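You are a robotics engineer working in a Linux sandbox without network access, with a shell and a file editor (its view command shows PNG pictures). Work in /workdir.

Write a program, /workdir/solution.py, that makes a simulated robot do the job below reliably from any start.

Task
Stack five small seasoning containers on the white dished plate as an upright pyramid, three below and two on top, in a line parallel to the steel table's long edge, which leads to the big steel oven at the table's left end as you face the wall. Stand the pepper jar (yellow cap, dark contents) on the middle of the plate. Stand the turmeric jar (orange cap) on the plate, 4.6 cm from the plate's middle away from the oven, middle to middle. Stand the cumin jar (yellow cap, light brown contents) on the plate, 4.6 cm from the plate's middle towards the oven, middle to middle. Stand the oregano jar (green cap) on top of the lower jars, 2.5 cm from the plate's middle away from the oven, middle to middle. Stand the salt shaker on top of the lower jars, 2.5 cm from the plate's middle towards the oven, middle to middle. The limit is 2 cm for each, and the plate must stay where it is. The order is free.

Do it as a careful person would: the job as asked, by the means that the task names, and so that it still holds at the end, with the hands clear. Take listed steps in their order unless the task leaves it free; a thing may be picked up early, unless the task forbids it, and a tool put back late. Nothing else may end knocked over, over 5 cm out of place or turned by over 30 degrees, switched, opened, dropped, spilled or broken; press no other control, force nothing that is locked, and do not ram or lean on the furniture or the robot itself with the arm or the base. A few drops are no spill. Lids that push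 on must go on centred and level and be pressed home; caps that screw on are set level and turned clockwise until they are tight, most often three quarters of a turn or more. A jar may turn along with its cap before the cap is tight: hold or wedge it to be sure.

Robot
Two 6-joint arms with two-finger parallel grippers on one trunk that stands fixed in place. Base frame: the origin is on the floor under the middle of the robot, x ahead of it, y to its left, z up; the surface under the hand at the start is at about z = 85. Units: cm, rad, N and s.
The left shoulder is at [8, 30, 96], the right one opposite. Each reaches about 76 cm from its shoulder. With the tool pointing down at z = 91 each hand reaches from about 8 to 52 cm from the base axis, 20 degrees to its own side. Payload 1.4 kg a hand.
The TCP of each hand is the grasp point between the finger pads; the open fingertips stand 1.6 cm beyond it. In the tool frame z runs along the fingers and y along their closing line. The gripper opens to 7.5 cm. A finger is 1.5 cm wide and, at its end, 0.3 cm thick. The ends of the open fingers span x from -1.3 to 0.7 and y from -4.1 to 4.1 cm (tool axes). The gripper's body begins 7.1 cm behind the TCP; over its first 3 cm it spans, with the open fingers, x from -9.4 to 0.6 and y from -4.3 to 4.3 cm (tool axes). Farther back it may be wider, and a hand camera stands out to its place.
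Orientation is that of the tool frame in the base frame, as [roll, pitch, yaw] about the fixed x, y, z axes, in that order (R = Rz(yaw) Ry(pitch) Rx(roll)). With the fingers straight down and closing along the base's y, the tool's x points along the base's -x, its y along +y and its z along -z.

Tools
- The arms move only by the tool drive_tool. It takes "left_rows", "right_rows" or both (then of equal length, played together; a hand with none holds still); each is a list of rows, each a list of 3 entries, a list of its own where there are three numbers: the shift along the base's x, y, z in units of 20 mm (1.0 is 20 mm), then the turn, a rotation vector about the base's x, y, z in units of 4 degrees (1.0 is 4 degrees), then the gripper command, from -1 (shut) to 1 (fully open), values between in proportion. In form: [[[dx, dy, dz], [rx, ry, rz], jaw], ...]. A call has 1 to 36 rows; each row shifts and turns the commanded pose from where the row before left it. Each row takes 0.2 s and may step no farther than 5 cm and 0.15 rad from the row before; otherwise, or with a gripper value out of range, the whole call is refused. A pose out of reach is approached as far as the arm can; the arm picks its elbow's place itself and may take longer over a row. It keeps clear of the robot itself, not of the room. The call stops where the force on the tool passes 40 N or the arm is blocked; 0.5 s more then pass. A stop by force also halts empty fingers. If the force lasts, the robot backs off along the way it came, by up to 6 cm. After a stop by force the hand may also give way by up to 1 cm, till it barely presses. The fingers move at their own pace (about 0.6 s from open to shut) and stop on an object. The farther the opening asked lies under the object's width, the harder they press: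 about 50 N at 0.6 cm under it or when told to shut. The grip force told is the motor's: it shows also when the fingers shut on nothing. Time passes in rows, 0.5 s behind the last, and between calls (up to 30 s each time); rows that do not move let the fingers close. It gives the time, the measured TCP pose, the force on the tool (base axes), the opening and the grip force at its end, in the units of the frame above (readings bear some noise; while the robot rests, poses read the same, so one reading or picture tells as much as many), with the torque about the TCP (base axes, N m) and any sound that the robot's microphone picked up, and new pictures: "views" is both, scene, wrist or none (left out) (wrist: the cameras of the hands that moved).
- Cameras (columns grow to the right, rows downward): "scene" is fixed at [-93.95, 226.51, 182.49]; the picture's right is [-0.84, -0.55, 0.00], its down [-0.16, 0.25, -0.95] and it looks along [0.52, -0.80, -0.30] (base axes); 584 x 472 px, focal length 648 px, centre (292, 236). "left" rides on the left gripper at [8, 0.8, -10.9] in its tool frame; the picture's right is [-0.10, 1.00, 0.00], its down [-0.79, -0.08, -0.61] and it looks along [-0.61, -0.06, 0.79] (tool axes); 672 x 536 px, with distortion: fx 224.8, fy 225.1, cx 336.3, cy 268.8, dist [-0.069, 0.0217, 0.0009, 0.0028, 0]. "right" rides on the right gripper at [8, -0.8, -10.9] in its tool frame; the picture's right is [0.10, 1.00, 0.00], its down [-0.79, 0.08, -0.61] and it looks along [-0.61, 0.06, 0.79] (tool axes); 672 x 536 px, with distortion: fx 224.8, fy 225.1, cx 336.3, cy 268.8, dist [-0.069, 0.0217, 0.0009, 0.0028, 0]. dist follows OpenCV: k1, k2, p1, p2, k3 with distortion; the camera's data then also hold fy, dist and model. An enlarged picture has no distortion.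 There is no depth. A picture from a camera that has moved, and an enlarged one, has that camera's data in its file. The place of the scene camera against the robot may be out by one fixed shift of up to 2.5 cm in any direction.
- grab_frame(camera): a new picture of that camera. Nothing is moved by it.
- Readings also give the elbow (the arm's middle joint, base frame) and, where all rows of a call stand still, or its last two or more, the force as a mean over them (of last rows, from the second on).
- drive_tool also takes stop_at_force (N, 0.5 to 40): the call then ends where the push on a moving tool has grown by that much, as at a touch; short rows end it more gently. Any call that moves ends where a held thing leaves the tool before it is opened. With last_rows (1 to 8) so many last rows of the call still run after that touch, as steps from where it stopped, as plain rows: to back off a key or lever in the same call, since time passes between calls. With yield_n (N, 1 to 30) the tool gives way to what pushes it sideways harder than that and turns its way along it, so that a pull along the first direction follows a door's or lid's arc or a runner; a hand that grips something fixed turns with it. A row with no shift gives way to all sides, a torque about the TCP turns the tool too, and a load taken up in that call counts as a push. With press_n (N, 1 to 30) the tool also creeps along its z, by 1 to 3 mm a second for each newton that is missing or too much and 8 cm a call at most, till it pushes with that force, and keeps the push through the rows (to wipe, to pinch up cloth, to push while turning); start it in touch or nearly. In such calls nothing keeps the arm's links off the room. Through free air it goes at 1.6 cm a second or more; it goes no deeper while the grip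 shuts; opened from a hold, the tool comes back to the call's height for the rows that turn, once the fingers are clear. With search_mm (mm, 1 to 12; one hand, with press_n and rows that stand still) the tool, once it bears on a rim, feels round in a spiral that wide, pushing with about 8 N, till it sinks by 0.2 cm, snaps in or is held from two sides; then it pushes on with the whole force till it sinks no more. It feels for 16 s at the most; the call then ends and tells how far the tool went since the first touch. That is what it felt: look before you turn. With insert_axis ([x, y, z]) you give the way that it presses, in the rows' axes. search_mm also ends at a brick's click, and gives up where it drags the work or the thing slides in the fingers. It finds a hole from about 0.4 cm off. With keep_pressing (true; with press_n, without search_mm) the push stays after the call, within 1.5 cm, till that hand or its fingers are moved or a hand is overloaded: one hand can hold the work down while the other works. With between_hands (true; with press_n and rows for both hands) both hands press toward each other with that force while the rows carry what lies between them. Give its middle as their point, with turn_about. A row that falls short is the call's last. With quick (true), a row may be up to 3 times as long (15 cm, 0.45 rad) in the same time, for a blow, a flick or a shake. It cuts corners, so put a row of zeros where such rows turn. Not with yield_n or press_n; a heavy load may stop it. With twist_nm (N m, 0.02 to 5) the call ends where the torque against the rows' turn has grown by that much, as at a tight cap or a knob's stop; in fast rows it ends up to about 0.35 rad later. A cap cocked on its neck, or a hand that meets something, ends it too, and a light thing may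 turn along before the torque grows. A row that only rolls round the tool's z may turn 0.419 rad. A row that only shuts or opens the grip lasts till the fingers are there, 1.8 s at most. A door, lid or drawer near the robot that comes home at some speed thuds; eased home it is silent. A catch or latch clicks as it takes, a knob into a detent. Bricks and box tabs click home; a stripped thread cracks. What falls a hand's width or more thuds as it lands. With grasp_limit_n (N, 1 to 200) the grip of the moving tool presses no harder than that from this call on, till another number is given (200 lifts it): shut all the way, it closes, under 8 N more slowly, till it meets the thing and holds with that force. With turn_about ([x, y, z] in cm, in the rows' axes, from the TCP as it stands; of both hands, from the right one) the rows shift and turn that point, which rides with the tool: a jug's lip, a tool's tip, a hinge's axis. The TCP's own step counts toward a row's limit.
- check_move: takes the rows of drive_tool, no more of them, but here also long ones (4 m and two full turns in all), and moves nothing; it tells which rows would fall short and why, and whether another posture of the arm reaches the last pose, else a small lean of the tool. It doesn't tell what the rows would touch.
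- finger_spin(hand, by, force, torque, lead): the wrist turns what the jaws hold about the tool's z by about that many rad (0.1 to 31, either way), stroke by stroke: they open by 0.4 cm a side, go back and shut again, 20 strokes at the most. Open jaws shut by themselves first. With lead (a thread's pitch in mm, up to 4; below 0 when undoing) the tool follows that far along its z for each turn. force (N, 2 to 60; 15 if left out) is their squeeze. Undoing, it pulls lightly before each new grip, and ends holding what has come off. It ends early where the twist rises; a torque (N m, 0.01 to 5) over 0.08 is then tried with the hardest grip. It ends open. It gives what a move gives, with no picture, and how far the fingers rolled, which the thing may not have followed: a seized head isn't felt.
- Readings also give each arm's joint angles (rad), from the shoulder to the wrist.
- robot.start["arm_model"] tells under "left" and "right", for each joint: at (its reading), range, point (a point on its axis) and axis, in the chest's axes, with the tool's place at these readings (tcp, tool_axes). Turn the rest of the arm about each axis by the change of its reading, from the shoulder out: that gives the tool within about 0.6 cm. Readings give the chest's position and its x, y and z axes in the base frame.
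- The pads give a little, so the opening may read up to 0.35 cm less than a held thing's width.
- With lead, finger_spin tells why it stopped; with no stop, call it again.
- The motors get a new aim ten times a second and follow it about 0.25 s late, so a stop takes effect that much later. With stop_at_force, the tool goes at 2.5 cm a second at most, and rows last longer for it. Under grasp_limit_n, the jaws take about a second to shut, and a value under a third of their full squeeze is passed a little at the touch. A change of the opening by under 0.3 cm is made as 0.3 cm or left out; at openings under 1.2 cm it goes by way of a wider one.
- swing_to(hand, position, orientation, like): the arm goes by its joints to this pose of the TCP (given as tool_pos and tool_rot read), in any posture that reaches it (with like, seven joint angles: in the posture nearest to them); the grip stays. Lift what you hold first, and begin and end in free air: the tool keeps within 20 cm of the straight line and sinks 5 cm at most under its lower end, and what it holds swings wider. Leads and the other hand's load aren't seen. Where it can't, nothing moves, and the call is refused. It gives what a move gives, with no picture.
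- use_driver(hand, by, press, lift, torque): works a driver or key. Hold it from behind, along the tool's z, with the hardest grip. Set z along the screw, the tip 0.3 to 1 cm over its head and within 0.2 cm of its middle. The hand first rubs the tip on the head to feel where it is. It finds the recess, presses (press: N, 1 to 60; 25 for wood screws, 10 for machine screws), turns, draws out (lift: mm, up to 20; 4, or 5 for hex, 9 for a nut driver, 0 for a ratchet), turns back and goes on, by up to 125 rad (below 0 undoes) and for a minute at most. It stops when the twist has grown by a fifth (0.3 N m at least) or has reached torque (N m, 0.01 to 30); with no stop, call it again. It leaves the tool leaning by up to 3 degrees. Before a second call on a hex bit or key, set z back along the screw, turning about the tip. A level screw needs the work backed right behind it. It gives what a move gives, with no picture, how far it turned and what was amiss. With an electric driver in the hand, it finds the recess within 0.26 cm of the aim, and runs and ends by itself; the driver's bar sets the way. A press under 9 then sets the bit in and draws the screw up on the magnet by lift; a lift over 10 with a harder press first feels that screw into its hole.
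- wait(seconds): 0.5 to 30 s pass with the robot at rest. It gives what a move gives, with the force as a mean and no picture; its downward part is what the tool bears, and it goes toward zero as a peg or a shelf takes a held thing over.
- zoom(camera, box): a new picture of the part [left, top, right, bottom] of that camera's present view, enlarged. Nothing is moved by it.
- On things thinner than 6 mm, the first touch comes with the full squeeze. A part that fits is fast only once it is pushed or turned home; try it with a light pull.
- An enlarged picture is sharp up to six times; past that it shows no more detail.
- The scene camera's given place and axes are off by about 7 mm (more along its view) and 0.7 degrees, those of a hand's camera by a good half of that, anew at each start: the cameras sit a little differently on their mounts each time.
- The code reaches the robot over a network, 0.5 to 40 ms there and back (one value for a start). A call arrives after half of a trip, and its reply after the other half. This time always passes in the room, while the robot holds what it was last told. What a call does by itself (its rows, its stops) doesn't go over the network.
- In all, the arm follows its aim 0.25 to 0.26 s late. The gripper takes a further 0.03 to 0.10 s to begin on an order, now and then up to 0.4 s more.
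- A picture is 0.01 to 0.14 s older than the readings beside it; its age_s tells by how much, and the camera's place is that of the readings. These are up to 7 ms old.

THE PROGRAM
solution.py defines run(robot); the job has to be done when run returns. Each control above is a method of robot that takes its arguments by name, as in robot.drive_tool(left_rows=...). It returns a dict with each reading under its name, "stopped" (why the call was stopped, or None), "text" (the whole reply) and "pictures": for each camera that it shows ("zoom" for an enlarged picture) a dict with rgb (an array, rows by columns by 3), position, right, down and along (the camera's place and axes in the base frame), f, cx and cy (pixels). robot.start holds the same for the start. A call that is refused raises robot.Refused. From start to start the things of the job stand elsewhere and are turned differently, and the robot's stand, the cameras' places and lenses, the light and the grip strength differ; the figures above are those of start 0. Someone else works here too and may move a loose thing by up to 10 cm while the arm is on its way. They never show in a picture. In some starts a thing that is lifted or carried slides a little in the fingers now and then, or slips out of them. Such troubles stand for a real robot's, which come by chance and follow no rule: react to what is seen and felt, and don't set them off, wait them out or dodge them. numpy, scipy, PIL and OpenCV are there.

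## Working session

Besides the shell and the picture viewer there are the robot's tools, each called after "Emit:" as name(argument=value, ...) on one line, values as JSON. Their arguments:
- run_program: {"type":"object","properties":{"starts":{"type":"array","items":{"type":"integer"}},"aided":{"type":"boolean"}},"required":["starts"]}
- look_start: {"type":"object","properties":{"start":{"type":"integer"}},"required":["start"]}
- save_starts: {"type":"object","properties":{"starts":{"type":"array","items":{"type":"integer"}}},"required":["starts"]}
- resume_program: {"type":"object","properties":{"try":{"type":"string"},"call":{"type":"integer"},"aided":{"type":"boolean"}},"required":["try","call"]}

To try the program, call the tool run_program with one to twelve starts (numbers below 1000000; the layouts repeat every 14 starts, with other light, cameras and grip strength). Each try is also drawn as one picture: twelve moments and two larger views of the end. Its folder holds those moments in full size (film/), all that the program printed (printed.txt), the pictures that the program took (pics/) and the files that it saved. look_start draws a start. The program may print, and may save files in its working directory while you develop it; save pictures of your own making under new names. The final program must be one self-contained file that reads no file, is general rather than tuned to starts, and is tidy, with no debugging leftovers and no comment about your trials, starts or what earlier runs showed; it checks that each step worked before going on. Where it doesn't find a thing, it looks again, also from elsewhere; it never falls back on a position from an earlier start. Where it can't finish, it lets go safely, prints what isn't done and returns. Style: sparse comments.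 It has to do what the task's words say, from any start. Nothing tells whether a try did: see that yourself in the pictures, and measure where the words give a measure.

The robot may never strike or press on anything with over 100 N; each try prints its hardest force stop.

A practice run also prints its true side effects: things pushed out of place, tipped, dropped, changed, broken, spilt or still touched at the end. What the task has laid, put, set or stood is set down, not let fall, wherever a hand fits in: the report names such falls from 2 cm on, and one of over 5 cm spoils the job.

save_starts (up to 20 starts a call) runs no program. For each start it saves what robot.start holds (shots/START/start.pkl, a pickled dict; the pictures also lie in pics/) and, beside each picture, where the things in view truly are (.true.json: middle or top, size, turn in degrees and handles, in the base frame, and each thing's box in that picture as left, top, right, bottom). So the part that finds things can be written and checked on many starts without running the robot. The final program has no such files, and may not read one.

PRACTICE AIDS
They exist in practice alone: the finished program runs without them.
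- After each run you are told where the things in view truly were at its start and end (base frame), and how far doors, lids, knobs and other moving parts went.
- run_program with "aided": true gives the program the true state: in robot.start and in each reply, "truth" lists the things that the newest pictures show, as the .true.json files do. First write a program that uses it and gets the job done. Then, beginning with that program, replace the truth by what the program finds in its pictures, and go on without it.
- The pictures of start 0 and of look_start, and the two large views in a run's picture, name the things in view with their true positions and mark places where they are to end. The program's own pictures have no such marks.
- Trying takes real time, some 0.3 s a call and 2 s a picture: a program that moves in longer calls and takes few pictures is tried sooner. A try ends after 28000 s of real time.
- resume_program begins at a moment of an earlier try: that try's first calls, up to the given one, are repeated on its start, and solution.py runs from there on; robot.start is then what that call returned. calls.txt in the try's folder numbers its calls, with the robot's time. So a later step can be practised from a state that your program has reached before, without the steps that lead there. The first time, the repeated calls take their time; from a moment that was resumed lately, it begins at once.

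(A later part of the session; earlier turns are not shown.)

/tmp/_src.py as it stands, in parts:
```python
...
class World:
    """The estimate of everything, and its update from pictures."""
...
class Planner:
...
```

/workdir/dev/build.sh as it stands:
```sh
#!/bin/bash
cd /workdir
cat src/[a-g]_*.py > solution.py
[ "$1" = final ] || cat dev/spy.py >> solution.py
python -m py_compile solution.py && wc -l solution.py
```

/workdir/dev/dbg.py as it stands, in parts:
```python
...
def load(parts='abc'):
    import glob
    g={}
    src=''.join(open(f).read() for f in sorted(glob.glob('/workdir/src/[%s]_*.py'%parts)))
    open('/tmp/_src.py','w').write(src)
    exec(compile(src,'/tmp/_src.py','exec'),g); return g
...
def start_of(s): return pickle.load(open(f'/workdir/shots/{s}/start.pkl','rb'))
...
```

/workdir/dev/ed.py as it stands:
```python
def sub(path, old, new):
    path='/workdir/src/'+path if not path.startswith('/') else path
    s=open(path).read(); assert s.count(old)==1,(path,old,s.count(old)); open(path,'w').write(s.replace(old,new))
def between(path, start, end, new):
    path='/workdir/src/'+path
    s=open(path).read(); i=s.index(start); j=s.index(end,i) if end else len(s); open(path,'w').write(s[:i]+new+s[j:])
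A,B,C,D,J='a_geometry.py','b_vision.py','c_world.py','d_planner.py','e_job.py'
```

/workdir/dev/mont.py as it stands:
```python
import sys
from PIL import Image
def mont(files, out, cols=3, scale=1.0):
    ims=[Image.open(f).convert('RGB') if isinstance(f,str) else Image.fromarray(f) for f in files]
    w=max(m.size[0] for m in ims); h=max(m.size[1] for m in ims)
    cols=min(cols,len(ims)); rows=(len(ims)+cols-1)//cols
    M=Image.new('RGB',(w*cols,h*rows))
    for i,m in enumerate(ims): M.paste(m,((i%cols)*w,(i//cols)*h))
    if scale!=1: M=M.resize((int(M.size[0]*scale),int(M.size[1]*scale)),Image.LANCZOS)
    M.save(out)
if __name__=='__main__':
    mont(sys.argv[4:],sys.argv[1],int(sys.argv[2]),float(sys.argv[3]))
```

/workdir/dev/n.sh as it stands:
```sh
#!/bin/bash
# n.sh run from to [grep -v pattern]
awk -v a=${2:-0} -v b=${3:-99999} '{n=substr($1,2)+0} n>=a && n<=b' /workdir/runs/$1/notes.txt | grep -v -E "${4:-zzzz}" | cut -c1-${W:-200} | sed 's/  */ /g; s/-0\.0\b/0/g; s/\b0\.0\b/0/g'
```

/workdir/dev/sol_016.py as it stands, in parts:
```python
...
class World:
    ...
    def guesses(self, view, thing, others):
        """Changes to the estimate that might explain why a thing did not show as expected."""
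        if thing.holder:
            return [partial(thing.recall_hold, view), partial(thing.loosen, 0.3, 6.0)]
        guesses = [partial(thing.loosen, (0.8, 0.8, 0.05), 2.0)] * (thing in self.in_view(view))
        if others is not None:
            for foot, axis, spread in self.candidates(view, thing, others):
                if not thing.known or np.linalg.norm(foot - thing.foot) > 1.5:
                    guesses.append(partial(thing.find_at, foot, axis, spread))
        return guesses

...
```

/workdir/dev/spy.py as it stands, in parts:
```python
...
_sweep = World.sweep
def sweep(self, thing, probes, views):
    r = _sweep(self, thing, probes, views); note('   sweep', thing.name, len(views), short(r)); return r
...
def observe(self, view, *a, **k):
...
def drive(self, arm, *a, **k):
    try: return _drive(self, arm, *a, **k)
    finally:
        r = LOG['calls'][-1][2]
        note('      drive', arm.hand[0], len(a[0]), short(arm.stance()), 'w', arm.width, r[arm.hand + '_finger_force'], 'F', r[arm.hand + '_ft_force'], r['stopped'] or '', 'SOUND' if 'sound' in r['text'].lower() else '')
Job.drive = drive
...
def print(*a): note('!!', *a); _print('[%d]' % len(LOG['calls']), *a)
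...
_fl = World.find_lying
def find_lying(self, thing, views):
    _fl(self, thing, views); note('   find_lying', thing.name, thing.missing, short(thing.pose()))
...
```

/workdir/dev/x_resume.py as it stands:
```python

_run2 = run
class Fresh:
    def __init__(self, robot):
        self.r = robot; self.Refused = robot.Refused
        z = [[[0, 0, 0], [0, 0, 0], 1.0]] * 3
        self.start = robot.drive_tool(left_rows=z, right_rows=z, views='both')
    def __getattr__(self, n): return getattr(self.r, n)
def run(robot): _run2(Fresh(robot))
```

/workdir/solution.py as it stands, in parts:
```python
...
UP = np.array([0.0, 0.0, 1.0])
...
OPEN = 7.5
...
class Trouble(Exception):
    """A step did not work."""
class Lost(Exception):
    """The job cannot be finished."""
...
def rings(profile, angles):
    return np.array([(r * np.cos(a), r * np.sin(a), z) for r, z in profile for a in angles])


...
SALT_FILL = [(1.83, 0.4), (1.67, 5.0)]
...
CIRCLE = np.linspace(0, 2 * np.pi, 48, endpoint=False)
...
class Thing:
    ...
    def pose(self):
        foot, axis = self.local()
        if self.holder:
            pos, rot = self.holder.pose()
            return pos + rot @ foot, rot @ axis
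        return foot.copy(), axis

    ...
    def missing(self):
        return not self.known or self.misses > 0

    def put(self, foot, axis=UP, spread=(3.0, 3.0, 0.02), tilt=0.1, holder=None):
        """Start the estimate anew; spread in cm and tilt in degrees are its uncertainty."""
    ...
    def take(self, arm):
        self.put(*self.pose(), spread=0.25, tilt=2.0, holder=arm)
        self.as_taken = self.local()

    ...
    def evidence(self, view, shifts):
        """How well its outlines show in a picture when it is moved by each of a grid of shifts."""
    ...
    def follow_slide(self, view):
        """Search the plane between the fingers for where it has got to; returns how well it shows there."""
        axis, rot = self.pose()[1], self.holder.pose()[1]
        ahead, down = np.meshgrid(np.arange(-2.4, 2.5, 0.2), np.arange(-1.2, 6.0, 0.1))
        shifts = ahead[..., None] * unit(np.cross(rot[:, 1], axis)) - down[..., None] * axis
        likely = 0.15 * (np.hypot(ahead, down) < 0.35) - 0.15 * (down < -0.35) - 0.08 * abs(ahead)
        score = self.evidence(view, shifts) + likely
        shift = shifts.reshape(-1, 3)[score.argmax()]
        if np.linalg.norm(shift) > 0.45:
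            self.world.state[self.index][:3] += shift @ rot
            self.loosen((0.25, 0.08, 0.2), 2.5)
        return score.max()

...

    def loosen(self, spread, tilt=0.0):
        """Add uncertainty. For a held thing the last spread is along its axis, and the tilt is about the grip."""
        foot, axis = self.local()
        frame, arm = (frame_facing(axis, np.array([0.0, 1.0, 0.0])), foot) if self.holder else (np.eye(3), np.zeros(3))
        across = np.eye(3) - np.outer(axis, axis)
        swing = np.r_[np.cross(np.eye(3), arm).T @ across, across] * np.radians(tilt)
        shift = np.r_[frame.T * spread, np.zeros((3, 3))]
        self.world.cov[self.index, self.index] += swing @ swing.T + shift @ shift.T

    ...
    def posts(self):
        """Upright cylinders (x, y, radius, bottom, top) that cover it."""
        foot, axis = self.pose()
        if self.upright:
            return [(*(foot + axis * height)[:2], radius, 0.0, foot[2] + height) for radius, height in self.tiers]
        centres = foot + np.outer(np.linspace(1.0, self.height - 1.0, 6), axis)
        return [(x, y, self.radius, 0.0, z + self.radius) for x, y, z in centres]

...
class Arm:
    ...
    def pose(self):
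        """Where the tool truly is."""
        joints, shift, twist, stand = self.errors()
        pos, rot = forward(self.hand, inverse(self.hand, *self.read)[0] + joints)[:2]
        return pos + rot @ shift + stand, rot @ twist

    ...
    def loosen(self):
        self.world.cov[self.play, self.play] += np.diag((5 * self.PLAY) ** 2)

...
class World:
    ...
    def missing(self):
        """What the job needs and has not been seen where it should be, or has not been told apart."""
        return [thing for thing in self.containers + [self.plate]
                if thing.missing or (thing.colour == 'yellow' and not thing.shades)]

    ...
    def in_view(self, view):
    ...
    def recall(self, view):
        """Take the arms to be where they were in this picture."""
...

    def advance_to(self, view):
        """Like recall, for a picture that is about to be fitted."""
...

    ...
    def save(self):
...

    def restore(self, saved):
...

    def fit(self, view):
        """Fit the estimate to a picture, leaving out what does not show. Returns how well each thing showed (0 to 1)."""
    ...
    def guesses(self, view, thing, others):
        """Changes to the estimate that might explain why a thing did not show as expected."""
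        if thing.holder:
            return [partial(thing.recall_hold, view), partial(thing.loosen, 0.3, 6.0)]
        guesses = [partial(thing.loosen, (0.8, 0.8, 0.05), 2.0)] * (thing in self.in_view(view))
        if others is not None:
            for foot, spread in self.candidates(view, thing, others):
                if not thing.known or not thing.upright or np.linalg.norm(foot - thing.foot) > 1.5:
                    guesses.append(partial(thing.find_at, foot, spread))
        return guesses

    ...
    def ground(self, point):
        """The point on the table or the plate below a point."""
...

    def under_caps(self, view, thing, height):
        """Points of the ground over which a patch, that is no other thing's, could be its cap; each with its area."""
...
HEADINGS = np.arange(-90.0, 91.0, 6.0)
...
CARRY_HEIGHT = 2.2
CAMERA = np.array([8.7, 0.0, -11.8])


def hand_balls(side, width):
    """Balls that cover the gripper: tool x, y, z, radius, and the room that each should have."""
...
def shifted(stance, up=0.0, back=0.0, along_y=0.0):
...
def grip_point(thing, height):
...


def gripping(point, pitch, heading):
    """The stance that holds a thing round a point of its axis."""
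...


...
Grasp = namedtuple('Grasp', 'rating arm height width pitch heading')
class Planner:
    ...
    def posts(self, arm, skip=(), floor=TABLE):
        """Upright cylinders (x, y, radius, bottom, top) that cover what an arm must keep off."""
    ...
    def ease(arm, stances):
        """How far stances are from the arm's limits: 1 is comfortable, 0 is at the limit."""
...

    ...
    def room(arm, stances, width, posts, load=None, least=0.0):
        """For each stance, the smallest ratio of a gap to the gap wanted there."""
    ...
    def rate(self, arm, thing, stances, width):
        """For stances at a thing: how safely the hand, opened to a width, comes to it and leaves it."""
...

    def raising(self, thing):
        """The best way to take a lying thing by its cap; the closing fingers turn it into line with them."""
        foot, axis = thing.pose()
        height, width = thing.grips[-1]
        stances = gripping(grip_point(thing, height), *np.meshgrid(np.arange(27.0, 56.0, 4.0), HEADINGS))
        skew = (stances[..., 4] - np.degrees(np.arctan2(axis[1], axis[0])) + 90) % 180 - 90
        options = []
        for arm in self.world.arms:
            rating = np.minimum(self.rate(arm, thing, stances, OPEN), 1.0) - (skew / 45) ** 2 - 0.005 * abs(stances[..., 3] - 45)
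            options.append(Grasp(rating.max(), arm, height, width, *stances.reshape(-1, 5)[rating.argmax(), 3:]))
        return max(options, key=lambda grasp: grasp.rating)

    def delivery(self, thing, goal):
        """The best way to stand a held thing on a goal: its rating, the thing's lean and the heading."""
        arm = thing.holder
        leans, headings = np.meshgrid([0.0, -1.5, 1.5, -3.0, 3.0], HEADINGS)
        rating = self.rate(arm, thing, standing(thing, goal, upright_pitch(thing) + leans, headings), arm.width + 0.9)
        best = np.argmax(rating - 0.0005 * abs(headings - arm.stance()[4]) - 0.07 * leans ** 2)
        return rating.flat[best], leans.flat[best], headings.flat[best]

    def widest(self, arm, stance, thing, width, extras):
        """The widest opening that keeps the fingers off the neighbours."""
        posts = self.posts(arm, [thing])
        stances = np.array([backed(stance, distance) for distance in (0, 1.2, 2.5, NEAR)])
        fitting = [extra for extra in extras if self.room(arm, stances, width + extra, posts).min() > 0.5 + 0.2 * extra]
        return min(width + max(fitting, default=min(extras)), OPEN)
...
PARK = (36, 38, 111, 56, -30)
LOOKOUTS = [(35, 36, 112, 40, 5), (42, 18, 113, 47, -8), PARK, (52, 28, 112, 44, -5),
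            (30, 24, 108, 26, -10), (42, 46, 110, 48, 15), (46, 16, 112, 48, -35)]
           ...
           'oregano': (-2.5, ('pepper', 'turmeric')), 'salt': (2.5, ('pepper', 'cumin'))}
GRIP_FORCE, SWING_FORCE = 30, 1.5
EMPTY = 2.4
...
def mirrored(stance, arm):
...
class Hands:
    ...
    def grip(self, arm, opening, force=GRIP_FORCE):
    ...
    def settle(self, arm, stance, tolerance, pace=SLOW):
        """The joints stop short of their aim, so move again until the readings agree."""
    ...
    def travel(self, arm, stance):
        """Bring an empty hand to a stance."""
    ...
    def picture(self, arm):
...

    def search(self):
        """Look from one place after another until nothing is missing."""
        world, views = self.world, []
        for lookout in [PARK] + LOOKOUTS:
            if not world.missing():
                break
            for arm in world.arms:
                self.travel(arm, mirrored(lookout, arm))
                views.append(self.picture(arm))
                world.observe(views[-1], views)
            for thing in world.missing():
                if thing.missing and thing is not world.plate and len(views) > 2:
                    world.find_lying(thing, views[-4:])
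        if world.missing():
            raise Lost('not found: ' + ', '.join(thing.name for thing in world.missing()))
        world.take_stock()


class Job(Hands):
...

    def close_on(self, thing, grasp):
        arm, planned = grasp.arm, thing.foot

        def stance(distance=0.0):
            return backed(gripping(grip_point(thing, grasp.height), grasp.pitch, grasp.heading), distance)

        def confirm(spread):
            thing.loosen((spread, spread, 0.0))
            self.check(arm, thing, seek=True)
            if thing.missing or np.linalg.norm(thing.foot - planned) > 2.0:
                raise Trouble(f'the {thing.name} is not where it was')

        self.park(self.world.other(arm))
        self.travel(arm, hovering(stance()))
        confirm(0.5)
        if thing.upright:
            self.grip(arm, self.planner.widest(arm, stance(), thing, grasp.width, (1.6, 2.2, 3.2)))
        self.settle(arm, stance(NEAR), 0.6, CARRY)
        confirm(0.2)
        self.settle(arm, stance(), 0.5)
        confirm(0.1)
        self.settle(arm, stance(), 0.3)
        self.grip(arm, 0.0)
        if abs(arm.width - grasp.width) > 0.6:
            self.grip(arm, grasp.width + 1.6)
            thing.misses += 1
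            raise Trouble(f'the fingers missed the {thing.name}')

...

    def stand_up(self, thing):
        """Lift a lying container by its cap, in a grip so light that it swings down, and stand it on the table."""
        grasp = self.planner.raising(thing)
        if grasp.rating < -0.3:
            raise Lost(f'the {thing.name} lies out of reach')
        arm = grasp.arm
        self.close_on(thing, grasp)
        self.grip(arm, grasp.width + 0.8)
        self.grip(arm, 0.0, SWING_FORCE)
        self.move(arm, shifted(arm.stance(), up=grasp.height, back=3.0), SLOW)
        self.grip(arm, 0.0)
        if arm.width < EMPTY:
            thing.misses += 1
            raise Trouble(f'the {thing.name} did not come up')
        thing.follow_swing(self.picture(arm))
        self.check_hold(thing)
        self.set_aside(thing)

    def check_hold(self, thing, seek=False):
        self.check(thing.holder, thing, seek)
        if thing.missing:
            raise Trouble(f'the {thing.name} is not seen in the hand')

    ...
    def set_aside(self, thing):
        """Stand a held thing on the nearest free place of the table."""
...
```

```bash
cd /workdir && f(){ W=400 dev/n.sh 019_start0 $1 $2 'sweep|widest|route|withdraw' | sed -E 's/(pep|cum|tur|tim|pla) [^|]*(\| |$)//g' | cut -c1-130; }; f 32 80; echo; f 292 316
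```

```text
[32 179s] drive l 2 [ 39.62 16.1 87.44 47.19 -30.48] w 3.83 26.2 F [-2.4, 2.0, -0.6] 
[33 180s] drive l 2 [ 39.63 16.11 87.44 47.19 -30.48] w 4.75 0.1 F [-3.6, 1.8, 0] 
[34 182s] drive l 2 [ 39.62 16.1 87.45 47.19 -30.48] w 3.89 2.4 F [-3.2, 1.0, 0.5] 
[35 186s] drive l 21 [ 37.36 17.41 95.04 47.22 -30.5 ] w 2.24 0.1 F [-2.5, 0.1, -0.5] stopped in row 16 (left hand): the held thin
[35 186s] !! the left arm was stopped: stopped in row 16 (left hand): the held thing left the tool; the commanded pose is now the 
[36 188s] drive l 10 [ 37.33 17.45 102.43 47.47 -30.57] w 0 21.2 F [-0.2, 0.3, -2.5] 
[37 190s] drive l 2 [ 37.33 17.45 102.43 47.47 -30.57] w 7.49 0 F [0, -0.1, -3.3] 
[38 191s] drive r 2 [ 35.91 -37.95 111.08 55.74 29.74] w 7.49 0 F [-0.3, -0.2, 0.3] 
[39 194s] drive l 13 [ 36.27 38.08 110.91 55.23 -29.86] w 7.49 0 F [-2.2, -3.2, -3.1] 
[39 194s] >> stand_up (oregano)
[39 194s] raising (oregano) -> (0.96,left,9.4,3.9,47.,-30.)
[40 197s] drive l 12 [ 33.59 19.58 102.5 47.99 -30.17] w 7.49 0.1 F [0.4, 1.9, 2.1] 
[41 197s] obs 19 l ore 0 1.2,-4.1,-0.1 t91/90 | 
[42 197s] obs 20 r z ore 0.2 1.2,-4.1,-0.1 t91/90 | sal 0.3 -3.7,0.1,2.5 t0/93 | 
[42 197s] !! the oregano is not where it was
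[43 199s] drive l 2 [ 33.65 19.56 102.5 48.02 -30.15] w 7.49 0.1 F [0.1, 0.8, 1.5] 
[44 200s] drive r 2 [ 35.9 -37.88 111.03 55.81 29.9 ] w 7.49 0 F [0.2, 0, 0.1] 
[45 203s] drive l 12 [ 36.02 37.91 110.98 55.24 -29.53] w 7.49 0.1 F [-0.8, -2.6, -1.8] 
[46 203s] obs 21 l ore 0.1 1.2,-4.1,-0.1 t91/90 | 
[47 203s] obs 22 r ore 0.2 1.2,-4.1,-0.1 t91/90 | sal 0.2 -3.8,0,2.5 t0/93 | 
[48 209s] drive l 14 [ 35.06 36. 112.09 40.85 4.74] w 7.49 0.1 F [-3.1, 0.7, -3.6] 
[49 209s] obs 23 l ore 0 1.2,-4.1,-0.1 t91/90 | sal 0.7 -3.6,0.1,2.5 t2/93 | 
[50 213s] drive r 14 [ 35.04 -36. 111.85 40.17 -4.97] w 7.49 0 F [-2.2, -0.5, -3.2] 
[51 213s] obs 24 r 
[51 213s] find_lying oregano False ([45.72 16.15 87.17],[-0.87 0.49 -0.01])
[51 213s] >> stand_up (oregano)
[51 213s] raising (oregano) -> (0.97,left,9.4,3.9,47.,-30.)
[52 220s] drive r 14 [ 35.98 -38.01 111.04 55.7 29.38] w 7.49 0 F [-0.9, 3.0, -3.7] 
[53 223s] drive l 13 [ 31.47 24.21 102.69 47.52 -29.6 ] w 7.49 0 F [1.4, 0.8, 3.0] 
[54 223s] obs 25 l ore 0.9 -0.7,0.9,-0.1 t91/90 | 
[55 227s] drive l 16 [ 34.08 22.94 90.31 46.62 -30.17] w 7.49 0 F [-0.1, 0.8, 1.4] 
[56 227s] obs 26 l ore 0.8 -0.5,0.7,-0.1 t91/90 | 
[57 230s] drive l 11 [ 37.54 20.85 87.33 46.69 -30.28] w 7.49 0.1 F [-2.7, 1.3, 0.6] 
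[58 230s] obs 27 l ore 1.0 -0.5,0.7,-0.1 t91/90 | 
[59 232s] drive l 2 [ 37.69 20.81 87.33 47.1 -30.09] w 3.83 26.6 F [-2.9, 0.7, 0.5] 
[60 233s] drive l 2 [ 37.79 20.79 87.41 47.26 -30.07] w 4.72 0.1 F [-2.8, 1.1, 0.4] 
[61 235s] drive l 2 [ 37.79 20.74 87.38 47.15 -30.15] w 3.83 5.4 F [-2.6, 0.9, -0.7] 
[62 240s] drive l 21 [ 34.44 22.45 95.95 45.29 -30.01] w 3.83 4.8 F [0.6, -0.5, -4.1] 
[63 241s] drive l 2 [ 34.38 22.41 95.98 45.19 -30.16] w 3.8 28.2 F [-0.1, -1.8, -3.2] 
[65 241s] SLIDE oregano [-1.2 0.7 0. ]
[65 241s] obs 28 l ore* 0.4 -5.5,3.4,-3.7 t5/88 | 
[65 241s] >> set_aside (oregano)
[65 241s] delivery (oregano,[41.64 15.5 85. ]) -> (1.35,0.,-24.)
[65 241s] >> place (oregano,)
[66 241s] obs 29 l ore* 0.4 -5.5,3.3,-3.7 t7/88 | 
[66 241s] delivery (oregano,[41.64 15.5 85. ]) -> (1.35,0.,-24.)
[67 246s] drive l 15 [ 43.24 15.45 96.01 39.56 -24.41] w 3.8 27.9 F [-3.7, 2.6, -4.2] 
[68 246s] obs 30 l ore* 0.2 -5.9,3.1,-3.2 t2/82 | 
[69 246s] SLIDE oregano [ 1.6 -0.7 1. ]
[69 246s] obs 31 r z ore* 0 -5.9,3.1,-3.2 t2/82 | sal 0.3 -3.6,0.1,2.5 t2/93 | 
[69 246s] !! the oregano is not seen in the hand
[70 249s] drive l 2 [ 43.27 15.5 96.03 39.51 -24.17] w 3.8 28.0 F [-3.7, 2.8, -3.2] 
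[70 249s] >> set_aside (oregano)
[70 249s] delivery (oregano,[41.64 15.5 85. ]) -> (1.35,0.,-24.)
[70 249s] >> place (oregano,)
[71 249s] obs 32 l ore* 0.2 -5.8,3.1,-3.2 t2/82 | 
[72 249s] SLIDE oregano [ 1.2 -0.6 1.1]
[72 249s] obs 33 r z ore* 0.1 -5.8,3.1,-3.2 t2/82 | sal 0.2 -3.6,0.1,2.5 t2/93 | 
[73 252s] drive l 2 [ 43.29 15.47 96.02 39.53 -24.18] w 3.8 27.9 F [-3.1, 2.6, -3.2] 
[73 252s] >> set_aside (oregano)
[73 252s] delivery (oregano,[41.64 15.5 85. ]) -> (1.35,0.,-24.)
[73 252s] >> place (oregano,)
[74 252s] obs 34 l ore* 0.2 -5.8,3.1,-3.2 t2/82 | 
[75 252s] SLIDE oregano [ 1.2 -0.6 1.1]
[75 252s] obs 35 r z ore* 0.2 -5.8,3.1,-3.2 t2/82 | sal 0.3 -3.6,0.1,2.5 t2/93 | 
[76 256s] drive l 2 [ 43.3 15.47 96.02 39.53 -24.18] w 3.8 28.3 F [-2.5, 2.6, -2.9] 
[76 256s] >> lower_blindly (oregano)
[77 258s] drive l 8 [ 42.94 15.13 95.93 44.5 -23.71] w 3.8 27.9 F [3.4, -0.4, 0.4] 
[78 259s] drive l 5 [ 42.89 14.92 94.18 45.29 -24.63] w 3.8 27.9 F [0.6, 0.6, 1.0] 
[79 260s] drive l 2 [ 43.01 15.02 94.19 45.41 -24.17] w 3.8 28.3 F [-3.7, 1.2, -1.1] 
[79 260s] >> release (oregano,85.)
[80 261s] drive l 2 [ 43.15 14.87 94.3 45.98 -24.28] w 6.6 0 F [-0.6, 1.0, 0] 

[292 563s] drive r 2 [ 35.99 -37.81 110.92 55.72 29.62] w 7.49 0 F [-1.0, 2.7, -3.3] 
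[293 566s] drive l 10 [ 35.79 38.28 110.59 55.55 -30.18] w 7.49 0.1 F [-1.8, -4.0, -3.4] 
[293 566s] transfer (salt,[41.59 44.08 85.03],[52.72 29.44 95.91]) -> (0.94,left,4.2,3.9,47.,24.)
[293 566s] >> pick (salt,(0.94,left,4.2,3.9,47.,24.))
[294 570s] drive l 19 [ 35.32 41.26 102.54 47.21 24.1 ] w 7.49 0 F [0.4, 1.4, 4.2] 
[295 570s] obs 130 l ore 0.8 -0.7,1.1,-0.1 t1/0 | sal 0.4 -3.4,0.1,2.5 t2/93 | 
[296 572s] drive l 2 [ 35.37 41.26 102.53 47.22 24.43] w 7.1 0.1 F [0.2, 1.2, 2.2] 
[297 575s] drive l 14 [37.94 42.57 92.6 47.03 24.37] w 7.1 0.1 F [-0.7, -0.4, 2.0] 
[298 575s] obs 131 l ore 0.8 -0.7,1.1,-0.1 t1/0 | sal 0.3 -3.4,0.1,2.5 t2/93 | 
[299 575s] obs 132 r z sal 0.3 -3.4,0.1,2.5 t2/93 | 
[299 575s] !! the salt is not where it was
[300 579s] drive l 11 [34.59 40.95 96.17 47.67 24.18] w 7.1 0.2 F [1.3, 0.9, -1.3] 
[301 581s] drive l 5 [ 31.98 39.81 102.17 46.98 23.87] w 7.1 0.1 F [-2.5, 1.9, -4.6] 
[302 582s] drive l 2 [ 32. 39.8 102.2 47.1 24.18] w 7.49 0.1 F [0.7, 1.4, -2.2] 
[303 583s] drive r 2 [ 35.99 -37.8 110.94 55.71 29.64] w 7.49 0.2 F [-1.2, 1.4, -2.8] 
[304 587s] drive l 19 [ 36.23 38.11 111.05 55.75 -29.77] w 7.49 0.1 F [-0.5, -2.6, -3.6] 
[305 587s] obs 133 l ore 0.7 -0.8,1.1,-0.1 t1/0 | 
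[306 587s] obs 134 r ore 1.0 -0.8,1.1,-0.1 t1/0 | sal 0.1 -3.4,0.1,2.5 t2/93 | 
[307 592s] drive l 14 [ 35.18 36.11 112. 40.69 4.63] w 7.49 0.1 F [-0.4, 0.6, -1.7] 
[308 592s] obs 135 l ore 0.9 -0.7,1.2,-0.1 t1/0 | sal 0.7 -3.5,0.2,2.5 t2/93 | 
[309 596s] drive r 14 [ 34.96 -36. 111.99 40.43 -4.86] w 7.49 0 F [-2.3, -1.0, -2.9] 
[310 596s] obs 136 r 
[310 596s] transfer (salt,[41.6 44.12 85.03],[52.72 29.43 95.92]) -> (0.9,left,4.2,3.9,47.,54.)
[310 596s] >> pick (salt,(0.9,left,4.2,3.9,47.,54.))
[311 599s] drive r 14 [ 36.09 -37.98 111.2 56.17 29.71] w 7.49 0.1 F [-0.5, 2.3, -1.8] 
[312 603s] drive l 18 [ 37.36 38.49 102.47 46.81 54.2 ] w 7.49 0 F [-1.8, 1.3, -0.1] 
[313 603s] obs 137 l ore 1.0 -0.7,1.1,-0.1 t1/0 | sal 0.2 -3.6,0.2,2.5 t2/93
[314 603s] obs 138 r z sal 0.3 -3.5,0.2,2.5 t2/93 | 
[314 603s] !! the salt is not where it was
[315 606s] drive l 2 [ 37.46 38.4 102.51 46.88 54.1 ] w 7.49 0.1 F [-1.3, -0.1, 0.4] 
[316 607s] drive r 2 [ 36.1 -37.92 111.17 56.13 29.93] w 7.49 0 F [0.9, 2.3, -2.8] 
```

```bash
cd /workdir && python - <<'E'
import sys; sys.path.insert(0,'dev')
from ed import *
between(B,"        score = self.evidence(view, shifts) + likely","    def loosen(self, spread",'''        shift = shifts.reshape(-1, 3)[(self.evidence(view, shifts) + likely).argmax()]
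        if np.linalg.norm(shift) > 0.45:
            self.world.state[self.index][:3] += shift @ rot
            self.loosen((0.25, 0.08, 0.2), 2.5)

''')
sub(B,"where it has got to; returns how well it shows there.","where it has got to.")
sub(C,"if not thing.known or not thing.upright or np","if not thing.known or np")
between(C,"    def find_lying(self, thing, views):","    def sweep(self",'''    def lying_poses(self, thing, views):
        """Feet and axes with which a container on its side fits the pictures, the best first."""
        if thing.colour:
            mark, spots = thing.cap_height, []
            for view in views:
                spots += [spot for spot, _ in self.under_caps(view, thing, thing.radius)
                          if all(np.linalg.norm(spot - other) > 2.0 for other in spots)]
        else:
            mark, spots = np.mean(SALT_FILL, 0)[1], [self.ground(self.sweep(thing, thing.lying_probes, views)[0])]
        shifts = np.stack(np.meshgrid(*[np.arange(-2.5, 2.6, 0.25)] * 2, [0.0]), -1)[:, :, 0]
        poses = []
        for spot, axis in itertools.product(spots[:4], rings([(1.0, 0.0)], CIRCLE[::2])):
            thing.put(spot + UP * thing.radius - axis * mark, axis)
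            score = np.zeros(shifts.shape[:2])
            for view in views:
                self.recall(view)
                if thing in self.in_view(view):
                    score += maximum_filter(thing.evidence(view, shifts), 2)
            poses.append((score.max(), thing.foot + shifts.reshape(-1, 3)[score.argmax()], axis))
        return [pose[1:] for pose in sorted(poses, key=lambda pose: -pose[0])]

    def find_lying(self, thing, views):
        """Take a container to have fallen over if that explains several pictures better."""
        def agreement():
            shares = []
            for view in views:
                self.advance_to(view)
                shares.append(self.fit(view).get(thing))
            shares = [share for share in shares if share is not None]
            return sum(shares) / (len(shares) + 0.5)

        saved = self.save()
        results = [(max(agreement(), 0.5), saved)]
        if results[0][0] < 0.65:
            for foot, axis in self.lying_poses(thing, views)[:4]:
                self.restore(saved)
                thing.put(foot, axis, (0.6, 0.6, 0.15), 4.0)
                results.append((agreement(), self.save()))
        self.restore(max(results, key=lambda result: result[0])[1])
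        self.recall(views[-1])

''')
between(D,"    def raising(self, thing):","    def delivery(self",'''    def raising(self, thing):
        """The best grasp on the cap of a lying thing, and the strokes that raise it."""
        axis = thing.pose()[1]
        height, width = thing.grips[-1]
        azimuth = np.degrees(np.arctan2(axis[1], axis[0]))
        starts = gripping(grip_point(thing, height), *np.meshgrid(np.arange(31.0, 52.0, 4.0), HEADINGS)).reshape(-1, 5)
        # The closing fingers turn it into line with them, if it is not too far out.
        skew = (starts[:, 4] - azimuth + 90) % 180 - 90
        way = np.sign(np.cos(np.radians(starts[:, 4] - azimuth)))
        inclines, pitches, lifts = np.transpose(STROKES)
        options = []
        for arm, pull in itertools.product(self.world.arms, (0.0, 4.0, 8.0, 12.0)):
            strokes = np.repeat(shifted(starts, back=pull)[:, None], len(STROKES), 1)
            strokes[..., 2] = self.world.ground(thing.foot)[2] + lifts \\
                + height * np.sin(np.radians(inclines)) + thing.radius * np.cos(np.radians(inclines))
            strokes[..., 3] += way[:, None] * pitches
            flat = strokes.reshape(-1, 5)
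            safety = np.minimum(self.room(arm, flat, width, self.posts(arm, [thing])), 0.5 + 2 * self.ease(arm, flat))
            rating = np.minimum(safety.reshape(len(starts), -1).min(1), np.minimum(self.rate(arm, thing, starts, OPEN), 1.0))
            rating -= (skew / 45) ** 2 + 0.01 * pull + 0.002 * abs(starts[:, 3] - 45)
            best = rating.argmax()
            options.append((Grasp(rating[best], arm, height, width, *starts[best, 3:]), strokes[best]))
        return max(options, key=lambda option: option[0].rating)

''')
sub(D,"CAMERA = np.array([8.7, 0.0, -11.8])\n","""CAMERA = np.array([8.7, 0.0, -11.8])
# Raising a lying container: its incline, the change of the hand's pitch, and the height of its foot over the table.
STROKES = [(20, 20, 0.7), (20, -13, 0.0), (50, 17, 0.7), (50, -20, 0.0), (90, 20, CARRY_HEIGHT)]
""")
between(J,"    def stand_up(self, thing):","    def check_hold(",'''    def stand_up(self, thing):
        """Raise a lying container by its cap: the wrist turns it up, and turns back while the table holds its foot."""
        grasp, strokes = self.planner.raising(thing)
        if grasp.rating < -0.3:
            raise Lost(f'the {thing.name} lies out of reach')
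        arm = grasp.arm
        self.close_on(thing, grasp, PIVOT_FORCE)
        thing.misses += 1
        for stance in strokes:
            self.settle(arm, stance, 0.4)
        self.grip(arm, 0.0)
        if arm.width < EMPTY:
            raise Trouble(f'the {thing.name} did not come up')
        thing.put(arm.pose()[0] - UP * grasp.height)
        thing.take(arm)
        thing.loosen(0.3, 8.0)
        self.set_aside(thing)

''')
sub(J,"def close_on(self, thing, grasp):","def close_on(self, thing, grasp, force=GRIP_FORCE):")
sub(J,"""        self.grip(arm, 0.0)
        if abs(arm.width - grasp.width) > 0.6:""","""        self.grip(arm, 0.0, force)
        if abs(arm.width - grasp.width) > 0.6:""")
sub(J,"GRIP_FORCE, SWING_FORCE = 30, 1.5","GRIP_FORCE, PIVOT_FORCE = 30, 10")
between(J,"    def search(self):","        if world.missing():\n            raise Lost",'''    def search(self):
        """Look from one place after another until nothing is missing."""
        world, views = self.world, []
        lost = [thing for thing in world.containers if thing.missing]
        for lookout in [PARK] + LOOKOUTS:
            if not world.missing() and (len(views) >= 4 or not lost):
                break
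            for arm in world.arms:
                self.travel(arm, mirrored(lookout, arm))
                views.append(self.picture(arm))
                world.observe(views[-1], views)
            if len(views) >= 4:
                for thing in lost:
                    world.find_lying(thing, views[-4:])
''')
s=open('dev/spy.py').read()
s=s.replace("'w', arm.width, r[arm.hand + '_finger_force'], 'F'","'w', arm.width, r[arm.hand + '_finger_force'], *[(t['name'][:4], t['tilt']) for t in r.get('truth', []) if t.get('tilt', 0) > 4 and t['name'] != 'lid'], 'F'")
open('dev/spy.py','w').write(s)
E
dev/build.sh; cat dev/x_resume.py >> solution.py; cat > dev/f.sh <<'E'
#!/bin/bash
# f.sh run from to things-to-hide
W=400 /workdir/dev/n.sh $1 $2 $3 'sweep|widest|route|withdraw' | sed -E "s/(${4:-zzz}|tim|pla) [^|]*(\| |\$)//g" | cut -c1-150
E
chmod +x dev/f.sh; echo "MOST_STEPS = 4" >> solution.py
```

```text
1834 solution.py
```

Emit:
resume_program(try="017_start0", call=97, aided=true)

```text
start 0: the program ran to its end; ended at 385 s after 120 calls; force stops 0; side effects: salt shaker tipped; spice tipped; salt shaker was let fall 4 cm into its place; picture: runs/020_start0/film.png
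truly, at the start (base frame, cm): spice jar middle [44.0, 4.5, 90.0], turned -90.0 degrees; side plate middle [53.3, 25.6, 86.0], turned -90.0 degrees; spice jar middle [59.0, -4.0, 90.0], turned 7.0 degrees; spice jar middle [62.8, 40.6, 90.0], turned -97.0 degrees; spice jar middle [51.2, 8.2, 90.0], turned -87.0 degrees; steel table top top [56.6, 45.0, 85.0], turned -90.0 degrees; salt shaker middle [42.5, 43.3, 89.4], turned 77.0 degrees; lid middle [51.2, 8.2, 94.4], turned -87.0 degrees; lid middle [62.8, 40.6, 94.4], turned -97.0 degrees; lid middle [44.0, 4.5, 94.4], turned -90.0 degrees; dial middle [68.0, 22.5, 89.8], turned to 0.0 degrees (shut 0.0, open 355.0); kitchen timer middle [68.0, 22.5, 86.7], turned -90.0 degrees; box lid middle [67.6, 33.0, 72.0], turned -90.0 degrees; lid middle [59.0, -4.0, 94.4], turned 7.0 degrees; box lid middle [67.6, -11.0, 72.0], turned -90.0 degrees
truly, at the end (base frame, cm): spice jar middle [44.0, 4.5, 90.0], turned -90.0 degrees; side plate middle [53.3, 25.6, 86.0], turned -90.0 degrees; spice jar middle [59.0, -4.0, 90.0], turned 7.0 degrees; spice jar middle [62.8, 40.6, 90.0], turned -97.0 degrees; spice jar middle [57.1, 11.3, 87.2], turned 75.0 degrees; steel table top top [56.6, 45.0, 85.0], turned -90.0 degrees; salt shaker middle [45.0, 43.9, 86.9], turned 111.0 degrees; lid middle [62.8, 40.6, 94.4], turned -97.0 degrees; lid middle [44.0, 4.5, 94.4], turned -90.0 degrees; lid middle [52.8, 12.4, 87.2], turned 75.0 degrees; dial middle [68.0, 22.5, 89.8], turned to 0.0 degrees (shut 0.0, open 355.0); kitchen timer middle [68.0, 22.5, 86.7], turned -90.0 degrees
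truly, parts that move: dial turns from 0 (shut) to 355 (open) degrees: 0 at the start, 0 to 0 on the way, 0 at the end
[44] the oregano has to be taken anew
[119] Stopped, the oregano lies out of reach. Not in place: pepper, cumin, turmeric, oregano, salt
```

```bash
cd /workdir && dev/f.sh 020_start0 24 90 'pep|cum|tur'; dev/f.sh 020_start0 110 120 'pep|cum|tur' | grep -v drive
```

```text
[24 161s] obs 15 r 
[24 161s] find_lying oregano False ([47.47 11.32 87.16],[-0.84 0.54 -0.01])
[24 161s] find_lying salt False ([39.69 43.46 87.09],[ 0.93 0.36 -0.05])
[24 161s] >> stand_up (oregano)
[24 161s] raising (oregano) -> ((0.96,left,9.4,3.9,47.,-30.),[[ 39.33 16.62 90.93 27. -30. ] [ 39.33 16.62 90.23 60. -30. ] [ 39.33 16.62 94.28 30. -3
[25 173s] drive r 14 [ 35.89 -38.13 111.04 55.92 29.72] w 7.49 0 ('spic', 90) ('salt', 93) F [-1.1, 5.0, -4.5] 
[26 176s] drive l 13 [ 33.56 19.94 102.96 47.95 -29.89] w 7.49 0 ('spic', 90) ('salt', 93) F [0.7, 1.1, 3.7] 
[27 176s] obs 16 l ore 0.8 -0.5,1.1,-0.1 t91/90 | 
[28 180s] drive l 17 [ 36.1 18.65 90.15 46.31 -29.94] w 7.49 0.1 ('spic', 90) ('salt', 93) F [0.5, 1.5, 2.3] 
[29 180s] obs 17 l ore 0.8 -0.3,0.9,-0.1 t91/90 | 
[30 183s] drive l 11 [ 39.51 16.3 87.29 46.63 -30.44] w 7.49 0.1 ('spic', 90) ('salt', 93) F [-2.6, 1.8, 0.4] 
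[31 183s] obs 18 l ore 1.0 -0.4,0.9,-0.1 t91/90 | 
[32 186s] drive l 2 [ 39.74 16.19 87.38 47.19 -30.26] w 3.89 12.2 ('spic', 90) ('salt', 93) F [-1.7, 1.5, 0.3] 
[33 192s] drive l 26 [ 38.61 16.89 90.46 25.52 -30.26] w 3.89 11.5 ('spic', 69) ('salt', 93) F [-0.4, 0.9, -2.2] 
[34 193s] drive l 3 [ 39.35 16.67 90.87 26.61 -30.06] w 3.89 11.2 ('spic', 70) ('salt', 93) F [2.2, -0.1, -2.2] 
[36 203s] drive l 42 [ 39.15 16.61 89.9 59.34 -29.51] w 3.89 11.7 ('spic', 103) ('salt', 93) F [2.1, -0.7, -0.8] 
[38 211s] drive l 37 [ 39.44 16.68 94.48 30.79 -30.47] w 3.89 11.3 ('spic', 74) ('salt', 93) F [-3.6, 1.1, -2.9] 
[40 221s] drive l 45 [ 39.13 16.67 93.29 65.8 -29.78] w 3.89 11.4 ('spic', 109) ('salt', 93) F [1.9, -0.4, 0.2] 
[42 232s] drive l 48 [ 39.43 16.62 96.95 28.37 -30.65] w 3.89 11.9 ('spic', 72) ('salt', 93) F [-2.9, 1.7, -2.9] 
[43 233s] drive l 2 [ 39.42 16.66 96.96 28.19 -30.54] w 3.83 28.3 ('spic', 72) ('salt', 93) F [-4.4, 1.5, -3.4] 
[43 233s] >> set_aside (oregano)
[43 233s] delivery (oregano,[52.98 9.5 85. ]) -> (1.35,0.,-24.)
[43 233s] >> place (oregano,)
[44 233s] obs 19 l ore* 0.4 -3.4,2.1,-3.1 t15/72 | 
[44 233s] delivery (oregano,[52.98 9.5 85. ]) -> (-9.05,0.,-24.)
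[44 233s] !! the oregano has to be taken anew
[45 234s] drive l 2 [ 39.45 16.6 96.95 28.17 -30.51] w 3.83 27.8 ('spic', 72) ('salt', 93) F [-3.8, 0.7, -2.7] 
[45 234s] >> set_aside (oregano)
[45 234s] delivery (oregano,[52.98 9.5 85. ]) -> (-9.05,0.,-24.)
[45 234s] delivery (oregano,[52.98 6.5 85. ]) -> (-9.05,0.,-24.)
[45 234s] delivery (oregano,[55.98 9.5 85. ]) -> (-9.04,0.,-24.)
[45 234s] delivery (oregano,[52.98 3.5 85. ]) -> (-9.06,0.,-30.)
[45 234s] delivery (oregano,[49.98 0.5 85. ]) -> (-9.07,0.,-30.)
[45 234s] delivery (oregano,[43.98 -2.5 85. ]) -> (0.76,3.,-30.)
[45 234s] >> place (oregano,)
[46 234s] obs 20 l ore* 0.4 -3.1,1.7,-3.1 t20/72 | 
[46 234s] delivery (oregano,[43.98 -2.5 85. ]) -> (-9.08,0.,-36.)
[47 236s] drive l 2 [ 39.45 16.59 96.95 28.16 -30.51] w 3.83 28.2 ('spic', 72) ('salt', 93) F [-3.3, 1.1, -3.5] 
[47 236s] >> set_aside (oregano)
[47 236s] delivery (oregano,[43.98 13.7 85. ]) -> (1.17,0.,-18.)
[47 236s] >> place (oregano,)
[48 236s] obs 21 l ore* 0.4 -2.9,1.5,-3.0 t24/72 | 
[48 236s] delivery (oregano,[43.98 13.7 85. ]) -> (-9.04,0.,-24.)
[49 237s] drive l 2 [ 39.44 16.58 96.95 28.16 -30.52] w 3.83 28.2 ('spic', 72) ('salt', 93) F [-3.3, 1.8, -2.6] 
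[49 237s] >> lower_blindly (oregano)
[50 240s] drive l 9 [ 41.53 13.44 96.96 27.83 -30.3 ] w 3.83 28.1 ('spic', 71) ('salt', 93) F [-3.1, 3.1, -3.3] 
[51 242s] drive l 7 [ 41.39 13.35 94.09 28.06 -30.58] w 3.83 28.5 ('spic', 71) ('salt', 93) F [2.4, -1.1, 0] 
[52 242s] drive l 2 [ 41.39 13.33 94.08 28.06 -30.72] w 3.83 28.2 ('spic', 71) ('salt', 93) F [0.5, 0.3, -0.4] 
[52 242s] >> release (oregano,85.)
[53 244s] drive l 2 [ 41.57 13.26 94.12 28.51 -30.7 ] w 6.63 0 ('spic', 90) ('salt', 93) F [0.4, -0.3, 0.3] 
[54 246s] drive l 11 [ 38.74 14.95 98.17 30.22 -30.57] w 6.63 0.2 ('spic', 90) ('salt', 93) F [2.3, -1.2, 1.6] 
[55 248s] drive l 4 [ 35.92 16.64 102.51 28.61 -30.67] w 6.63 0.1 ('spic', 90) ('salt', 93) F [0, -1.9, -0.7] 
[56 249s] drive l 2 [ 35.85 16.65 102.49 28.38 -30.89] w 7.49 0 ('spic', 90) ('salt', 93) F [-1.7, -1.1, -2.5] 
[57 249s] obs 22 l ore 0 -3.9,1.6,2.8 t0/90 | 
[58 250s] drive l 2 [ 35.75 16.53 102.5 28.39 -31.2 ] w 7.49 0 ('spic', 90) ('salt', 93) F [-0.6, -0.6, -2.0] 
[59 251s] drive r 2 [ 35.87 -38.14 111.06 55.82 29.7 ] w 7.49 0.1 ('spic', 90) ('salt', 93) F [-0.9, 3.3, -2.2] 
[60 254s] drive l 13 [ 36.28 38.27 110.91 56.11 -29.99] w 7.49 0.1 ('spic', 90) ('salt', 93) F [-0.6, -2.3, -1.0] 
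[61 254s] obs 23 l ore 0.1 -3.9,1.6,2.8 t0/90 | 
[62 254s] obs 24 r ore 0.1 -3.9,1.6,2.8 t0/90 | sal 0.7 -1.2,1.1,0 t93/93 | 
[63 259s] drive l 14 [ 35.04 35.94 112.02 40.38 4.89] w 7.49 0 ('spic', 90) ('salt', 93) F [-1.6, -0.9, -3.4] 
[64 259s] obs 25 l ore 0.1 -3.9,1.6,2.8 t0/90 | sal 1.0 -1.2,1.1,0 t93/93 | 
[65 263s] drive r 14 [ 35.09 -36.02 111.96 40.14 -4.93] w 7.49 0 ('spic', 90) ('salt', 93) F [-3.4, -1.4, -2.6] 
[66 263s] obs 26 r 
[66 263s] find_lying oregano False ([49.04 10.24 87.14],[-0.85 0.53 -0.01])
[66 263s] >> stand_up (oregano)
[66 263s] raising (oregano) -> ((0.96,left,9.4,3.9,47.,-30.),[[ 40.78 15.33 90.93 27. -30. ] [ 40.78 15.33 90.23 60. -30. ] [ 40.78 15.33 94.28 30. -3
[67 271s] drive r 14 [ 35.85 -37.89 111.05 55.94 29.76] w 7.49 0 ('spic', 90) ('salt', 93) F [-1.6, 4.5, -3.0] 
[68 274s] drive l 13 [ 35.1 18.64 102.58 46.89 -29.33] w 7.49 0.1 ('spic', 90) ('salt', 93) F [-1.1, 0.2, 1.3] 
[69 274s] obs 27 l ore 0.9 -0.4,1.2,-0.1 t90/90 | 
[70 278s] drive l 16 [ 37.75 17.03 90.6 47.29 -30.11] w 7.49 0 ('spic', 90) ('salt', 93) F [-0.7, 2.2, -0.4] 
[71 278s] obs 28 l ore 0.8 -0.3,1.0,-0.1 t90/90 | 
[72 281s] drive l 11 [ 40.84 15.23 87.25 46.97 -30.43] w 7.49 0 ('spic', 90) ('salt', 93) F [-3.2, 1.6, 0.8] 
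[73 281s] obs 29 l ore 1.0 -0.2,1.0,-0.1 t90/90 | 
[74 284s] drive l 2 [ 40.85 15.17 87.25 47.04 -30.29] w 3.86 12.7 ('spic', 90) ('salt', 93) F [-1.3, 0.7, 1.0] 
[75 290s] drive l 26 [ 40.42 15.61 90.61 25.91 -30.27] w 3.86 12.3 ('spic', 67) ('salt', 93) F [-6.8, 3.4, -3.9] 
[76 291s] drive l 3 [ 40.87 15.36 90.96 26.9 -29.88] w 3.86 12.1 ('spic', 64) ('salt', 93) F [-0.6, 1.1, -0.7] 
[78 300s] drive l 42 [ 40.38 15.41 89.63 58.8 -29.75] w 3.8 9.9 ('spic', 87) ('salt', 93) F [2.0, -1.4, -1.1] 
[79 302s] drive l 3 [ 40.64 15.33 90. 59.82 -29.92] w 3.8 10.5 ('spic', 88) ('salt', 93) F [1.1, -0.7, -3.5] 
[81 310s] drive l 38 [ 41.06 15.27 94.85 30.87 -30.76] w 3.8 10.6 ('spic', 59) ('salt', 93) F [-3.1, 1.4, -3.3] 
[82 311s] drive l 3 [ 40.84 15.2 94.65 30.34 -29.95] w 3.8 9.6 ('spic', 58) ('salt', 93) F [-3.1, 2.3, -0.6] 
[84 322s] drive l 46 [ 40.63 15.46 92.99 65.67 -29.71] w 3.8 10.1 ('spic', 93) ('salt', 93) F [1.0, -1.3, 0.9] 
[85 323s] drive l 3 [ 40.71 15.37 93.28 66.79 -30.33] w 3.8 9.5 ('spic', 94) ('salt', 93) F [3.0, -2.6, -2.8] 
[87 334s] drive l 50 [ 40.93 15.33 97.31 28.47 -30.83] w 3.8 9.8 ('spic', 56) ('salt', 93) F [-5.0, 2.8, -3.0] 
[88 335s] drive l 4 [ 40.81 15.2 96.82 27.02 -29.79] w 3.8 9.9 ('spic', 55) ('salt', 93) F [-2.4, 1.3, -2.4] 
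[89 336s] drive l 2 [ 40.81 15.2 96.82 27.02 -29.79] w 3.8 29.6 ('spic', 55) ('salt', 93) F [-2.9, 0.2, -2.0] 
[89 336s] >> set_aside (oregano)
[89 336s] delivery (oregano,[52.96 9.5 85. ]) -> (1.28,0.,-24.)
[89 336s] >> place (oregano,)
[90 336s] obs 30 l ore* 0.5 -3.3,2.0,-1.7 t11/55 | 
[90 336s] delivery (oregano,[52.96 9.5 85. ]) -> (1.13,1.5,-12.)
[110 362s] obs 39 l ore 0 -4.0,-1.9,2.8 t0/90 | 
[111 362s] obs 40 r ore 0.1 -4.0,-1.9,2.8 t0/90 | sal 0.7 -1.3,1.2,0 t93/93 | 
[113 367s] obs 41 l ore 0.1 -4.0,-1.9,2.8 t0/90 | sal 1.0 -1.2,1.2,0 t93/93 | 
[115 371s] obs 42 r ore 0.2 -4.0,-1.9,2.8 t0/90 | 
[115 371s] find_lying oregano False ([61.5 11.63 87.11],[-0.97 0.24 -0.01])
[115 371s] >> stand_up (oregano)
[115 371s] raising (oregano) -> ((-0.56,left,9.4,3.9,43.,-54.),[[ 52.19 14.08 90.93 23. -54. ] [ 52.19 14.08 90.23 56. -54. ] [ 52.19 14.08 94.28 26. 
[115 371s] >> give_up (the oregano lies out of reach)
[119 384s] !! Stopped, the oregano lies out of reach. Not in place: pepper, cumin, turmeric, oregano, salt
[119 384s] cpu 47.098519117
```

```bash
cd /workdir && python - <<'E'
import json,glob
for s in range(14):
    T={}
    for f in glob.glob(f'shots/{s}/pics/*.true.json')+glob.glob(f'shots/{s+14}/pics/*.true.json'):
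        for t in json.load(open(f))['things']:
            if 'table' in t['name']: T[t['name']]={k:v for k,v in t.items() if k in('top','size','centre')}
    print(s,T)
E
cat > dev/t33.py <<'E'
# reach (distance from the shoulder) with the TCP 2.3 over the table, by pitch and heading
import sys; sys.path.insert(0,'/workdir/dev')
from dbg import *
W=World(start_of(0)); a=W.arms[0]; Ds=np.arange(25,75.)
for z in (87.3,96.5):
  print('z',z,'heading',list(range(0,181,20)))
  for p in (-45,-30,-15,-10,0,15,30,45,60,75):
    row=[]
    for h in range(0,181,20):
        e=Planner.ease(a,np.array([[6+D,30,z,p,h] for D in Ds])); ok=Ds[e>0.1]
        row.append('%2d-%2d'%(ok.min(),ok.max()) if len(ok) else '  -  ')
    print('%4d'%p,' '.join(row))
E
python dev/t33.py
```

```text
0 {'steel table top': {'top': [56.6, 45.0, 85.0], 'size': [220.0, 36.0]}}
1 {}
2 {}
3 {'steel table top': {'top': [66.6, 50.0, 85.0], 'size': [220.0, 36.0]}}
4 {'steel table top': {'top': [51.6, 45.0, 85.0], 'size': [220.0, 36.0]}}
5 {'steel table top': {'top': [71.6, 45.0, 85.0], 'size': [220.0, 36.0]}}
6 {}
7 {'steel table top': {'top': [56.6, 45.0, 85.0], 'size': [220.0, 36.0]}}
8 {}
9 {'steel table top': {'top': [66.6, 45.0, 85.0], 'size': [220.0, 36.0]}}
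10 {'steel table top': {'top': [66.6, 45.0, 85.0], 'size': [220.0, 36.0]}}
11 {'steel table top': {'top': [61.6, 40.0, 85.0], 'size': [220.0, 36.0]}}
12 {'steel table top': {'top': [61.6, 50.0, 85.0], 'size': [220.0, 36.0]}}
13 {'steel table top': {'top': [61.6, 50.0, 85.0], 'size': [220.0, 36.0]}}
z 87.3 heading [0, 20, 40, 60, 80, 100, 120, 140, 160, 180]
 -45   -     -     -   25-29 25-39 25-52 25-60 25-26   -     -  
 -30 25-27 25-28 25-31 25-37 25-44 25-52 25-58   -     -     -  
 -15 25-37 25-38 25-40 25-43 25-47 25-51 25-55   -     -     -  
 -10 25-40 25-41 25-42 25-45 25-48 25-51 25-54   -     -     -  
   0 25-46 25-46 25-47 25-48 25-49 25-51 25-39   -     -     -  
  15 25-52 25-52 25-52 25-51 25-50 25-49   -     -     -     -  
  30 25-59 25-58 25-57 25-54 25-51 25-46   -     -     -     -  
  45 25-65 25-64 25-62 25-57 25-52   -     -     -     -     -  
  60 25-71 25-70 25-66 25-60 32-51   -     -     -     -     -  
  75 25-74 25-73 25-70 25-64   -     -     -     -     -     -  
z 96.5 heading [0, 20, 40, 60, 80, 100, 120, 140, 160, 180]
 -45   -     -     -     -     -   25-46 25-58 25-26   -     -  
 -30   -     -     -     -   25-34 25-46 25-55   -     -     -  
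 -15   -     -   25-27 25-32 25-39 25-45 25-51   -     -     -  
 -10 25-29 25-30 25-32 25-35 25-40 25-45 25-49   -     -     -  
   0 25-38 25-38 25-39 25-40 25-42 25-43 25-39   -     -     -  
  15 25-48 25-48 25-48 25-46 25-43 25-40   -     -     -     -  
  30 25-55 25-55 25-53 25-50 25-45 25-32   -     -     -     -  
  45 25-62 25-61 25-58 25-54 25-45   -     -     -     -     -  
  60 25-69 25-67 25-64 25-57 32-40   -     -     -     -     -  
  75 25-74 25-72 25-69 25-62   -     -     -     -     -     -  
```

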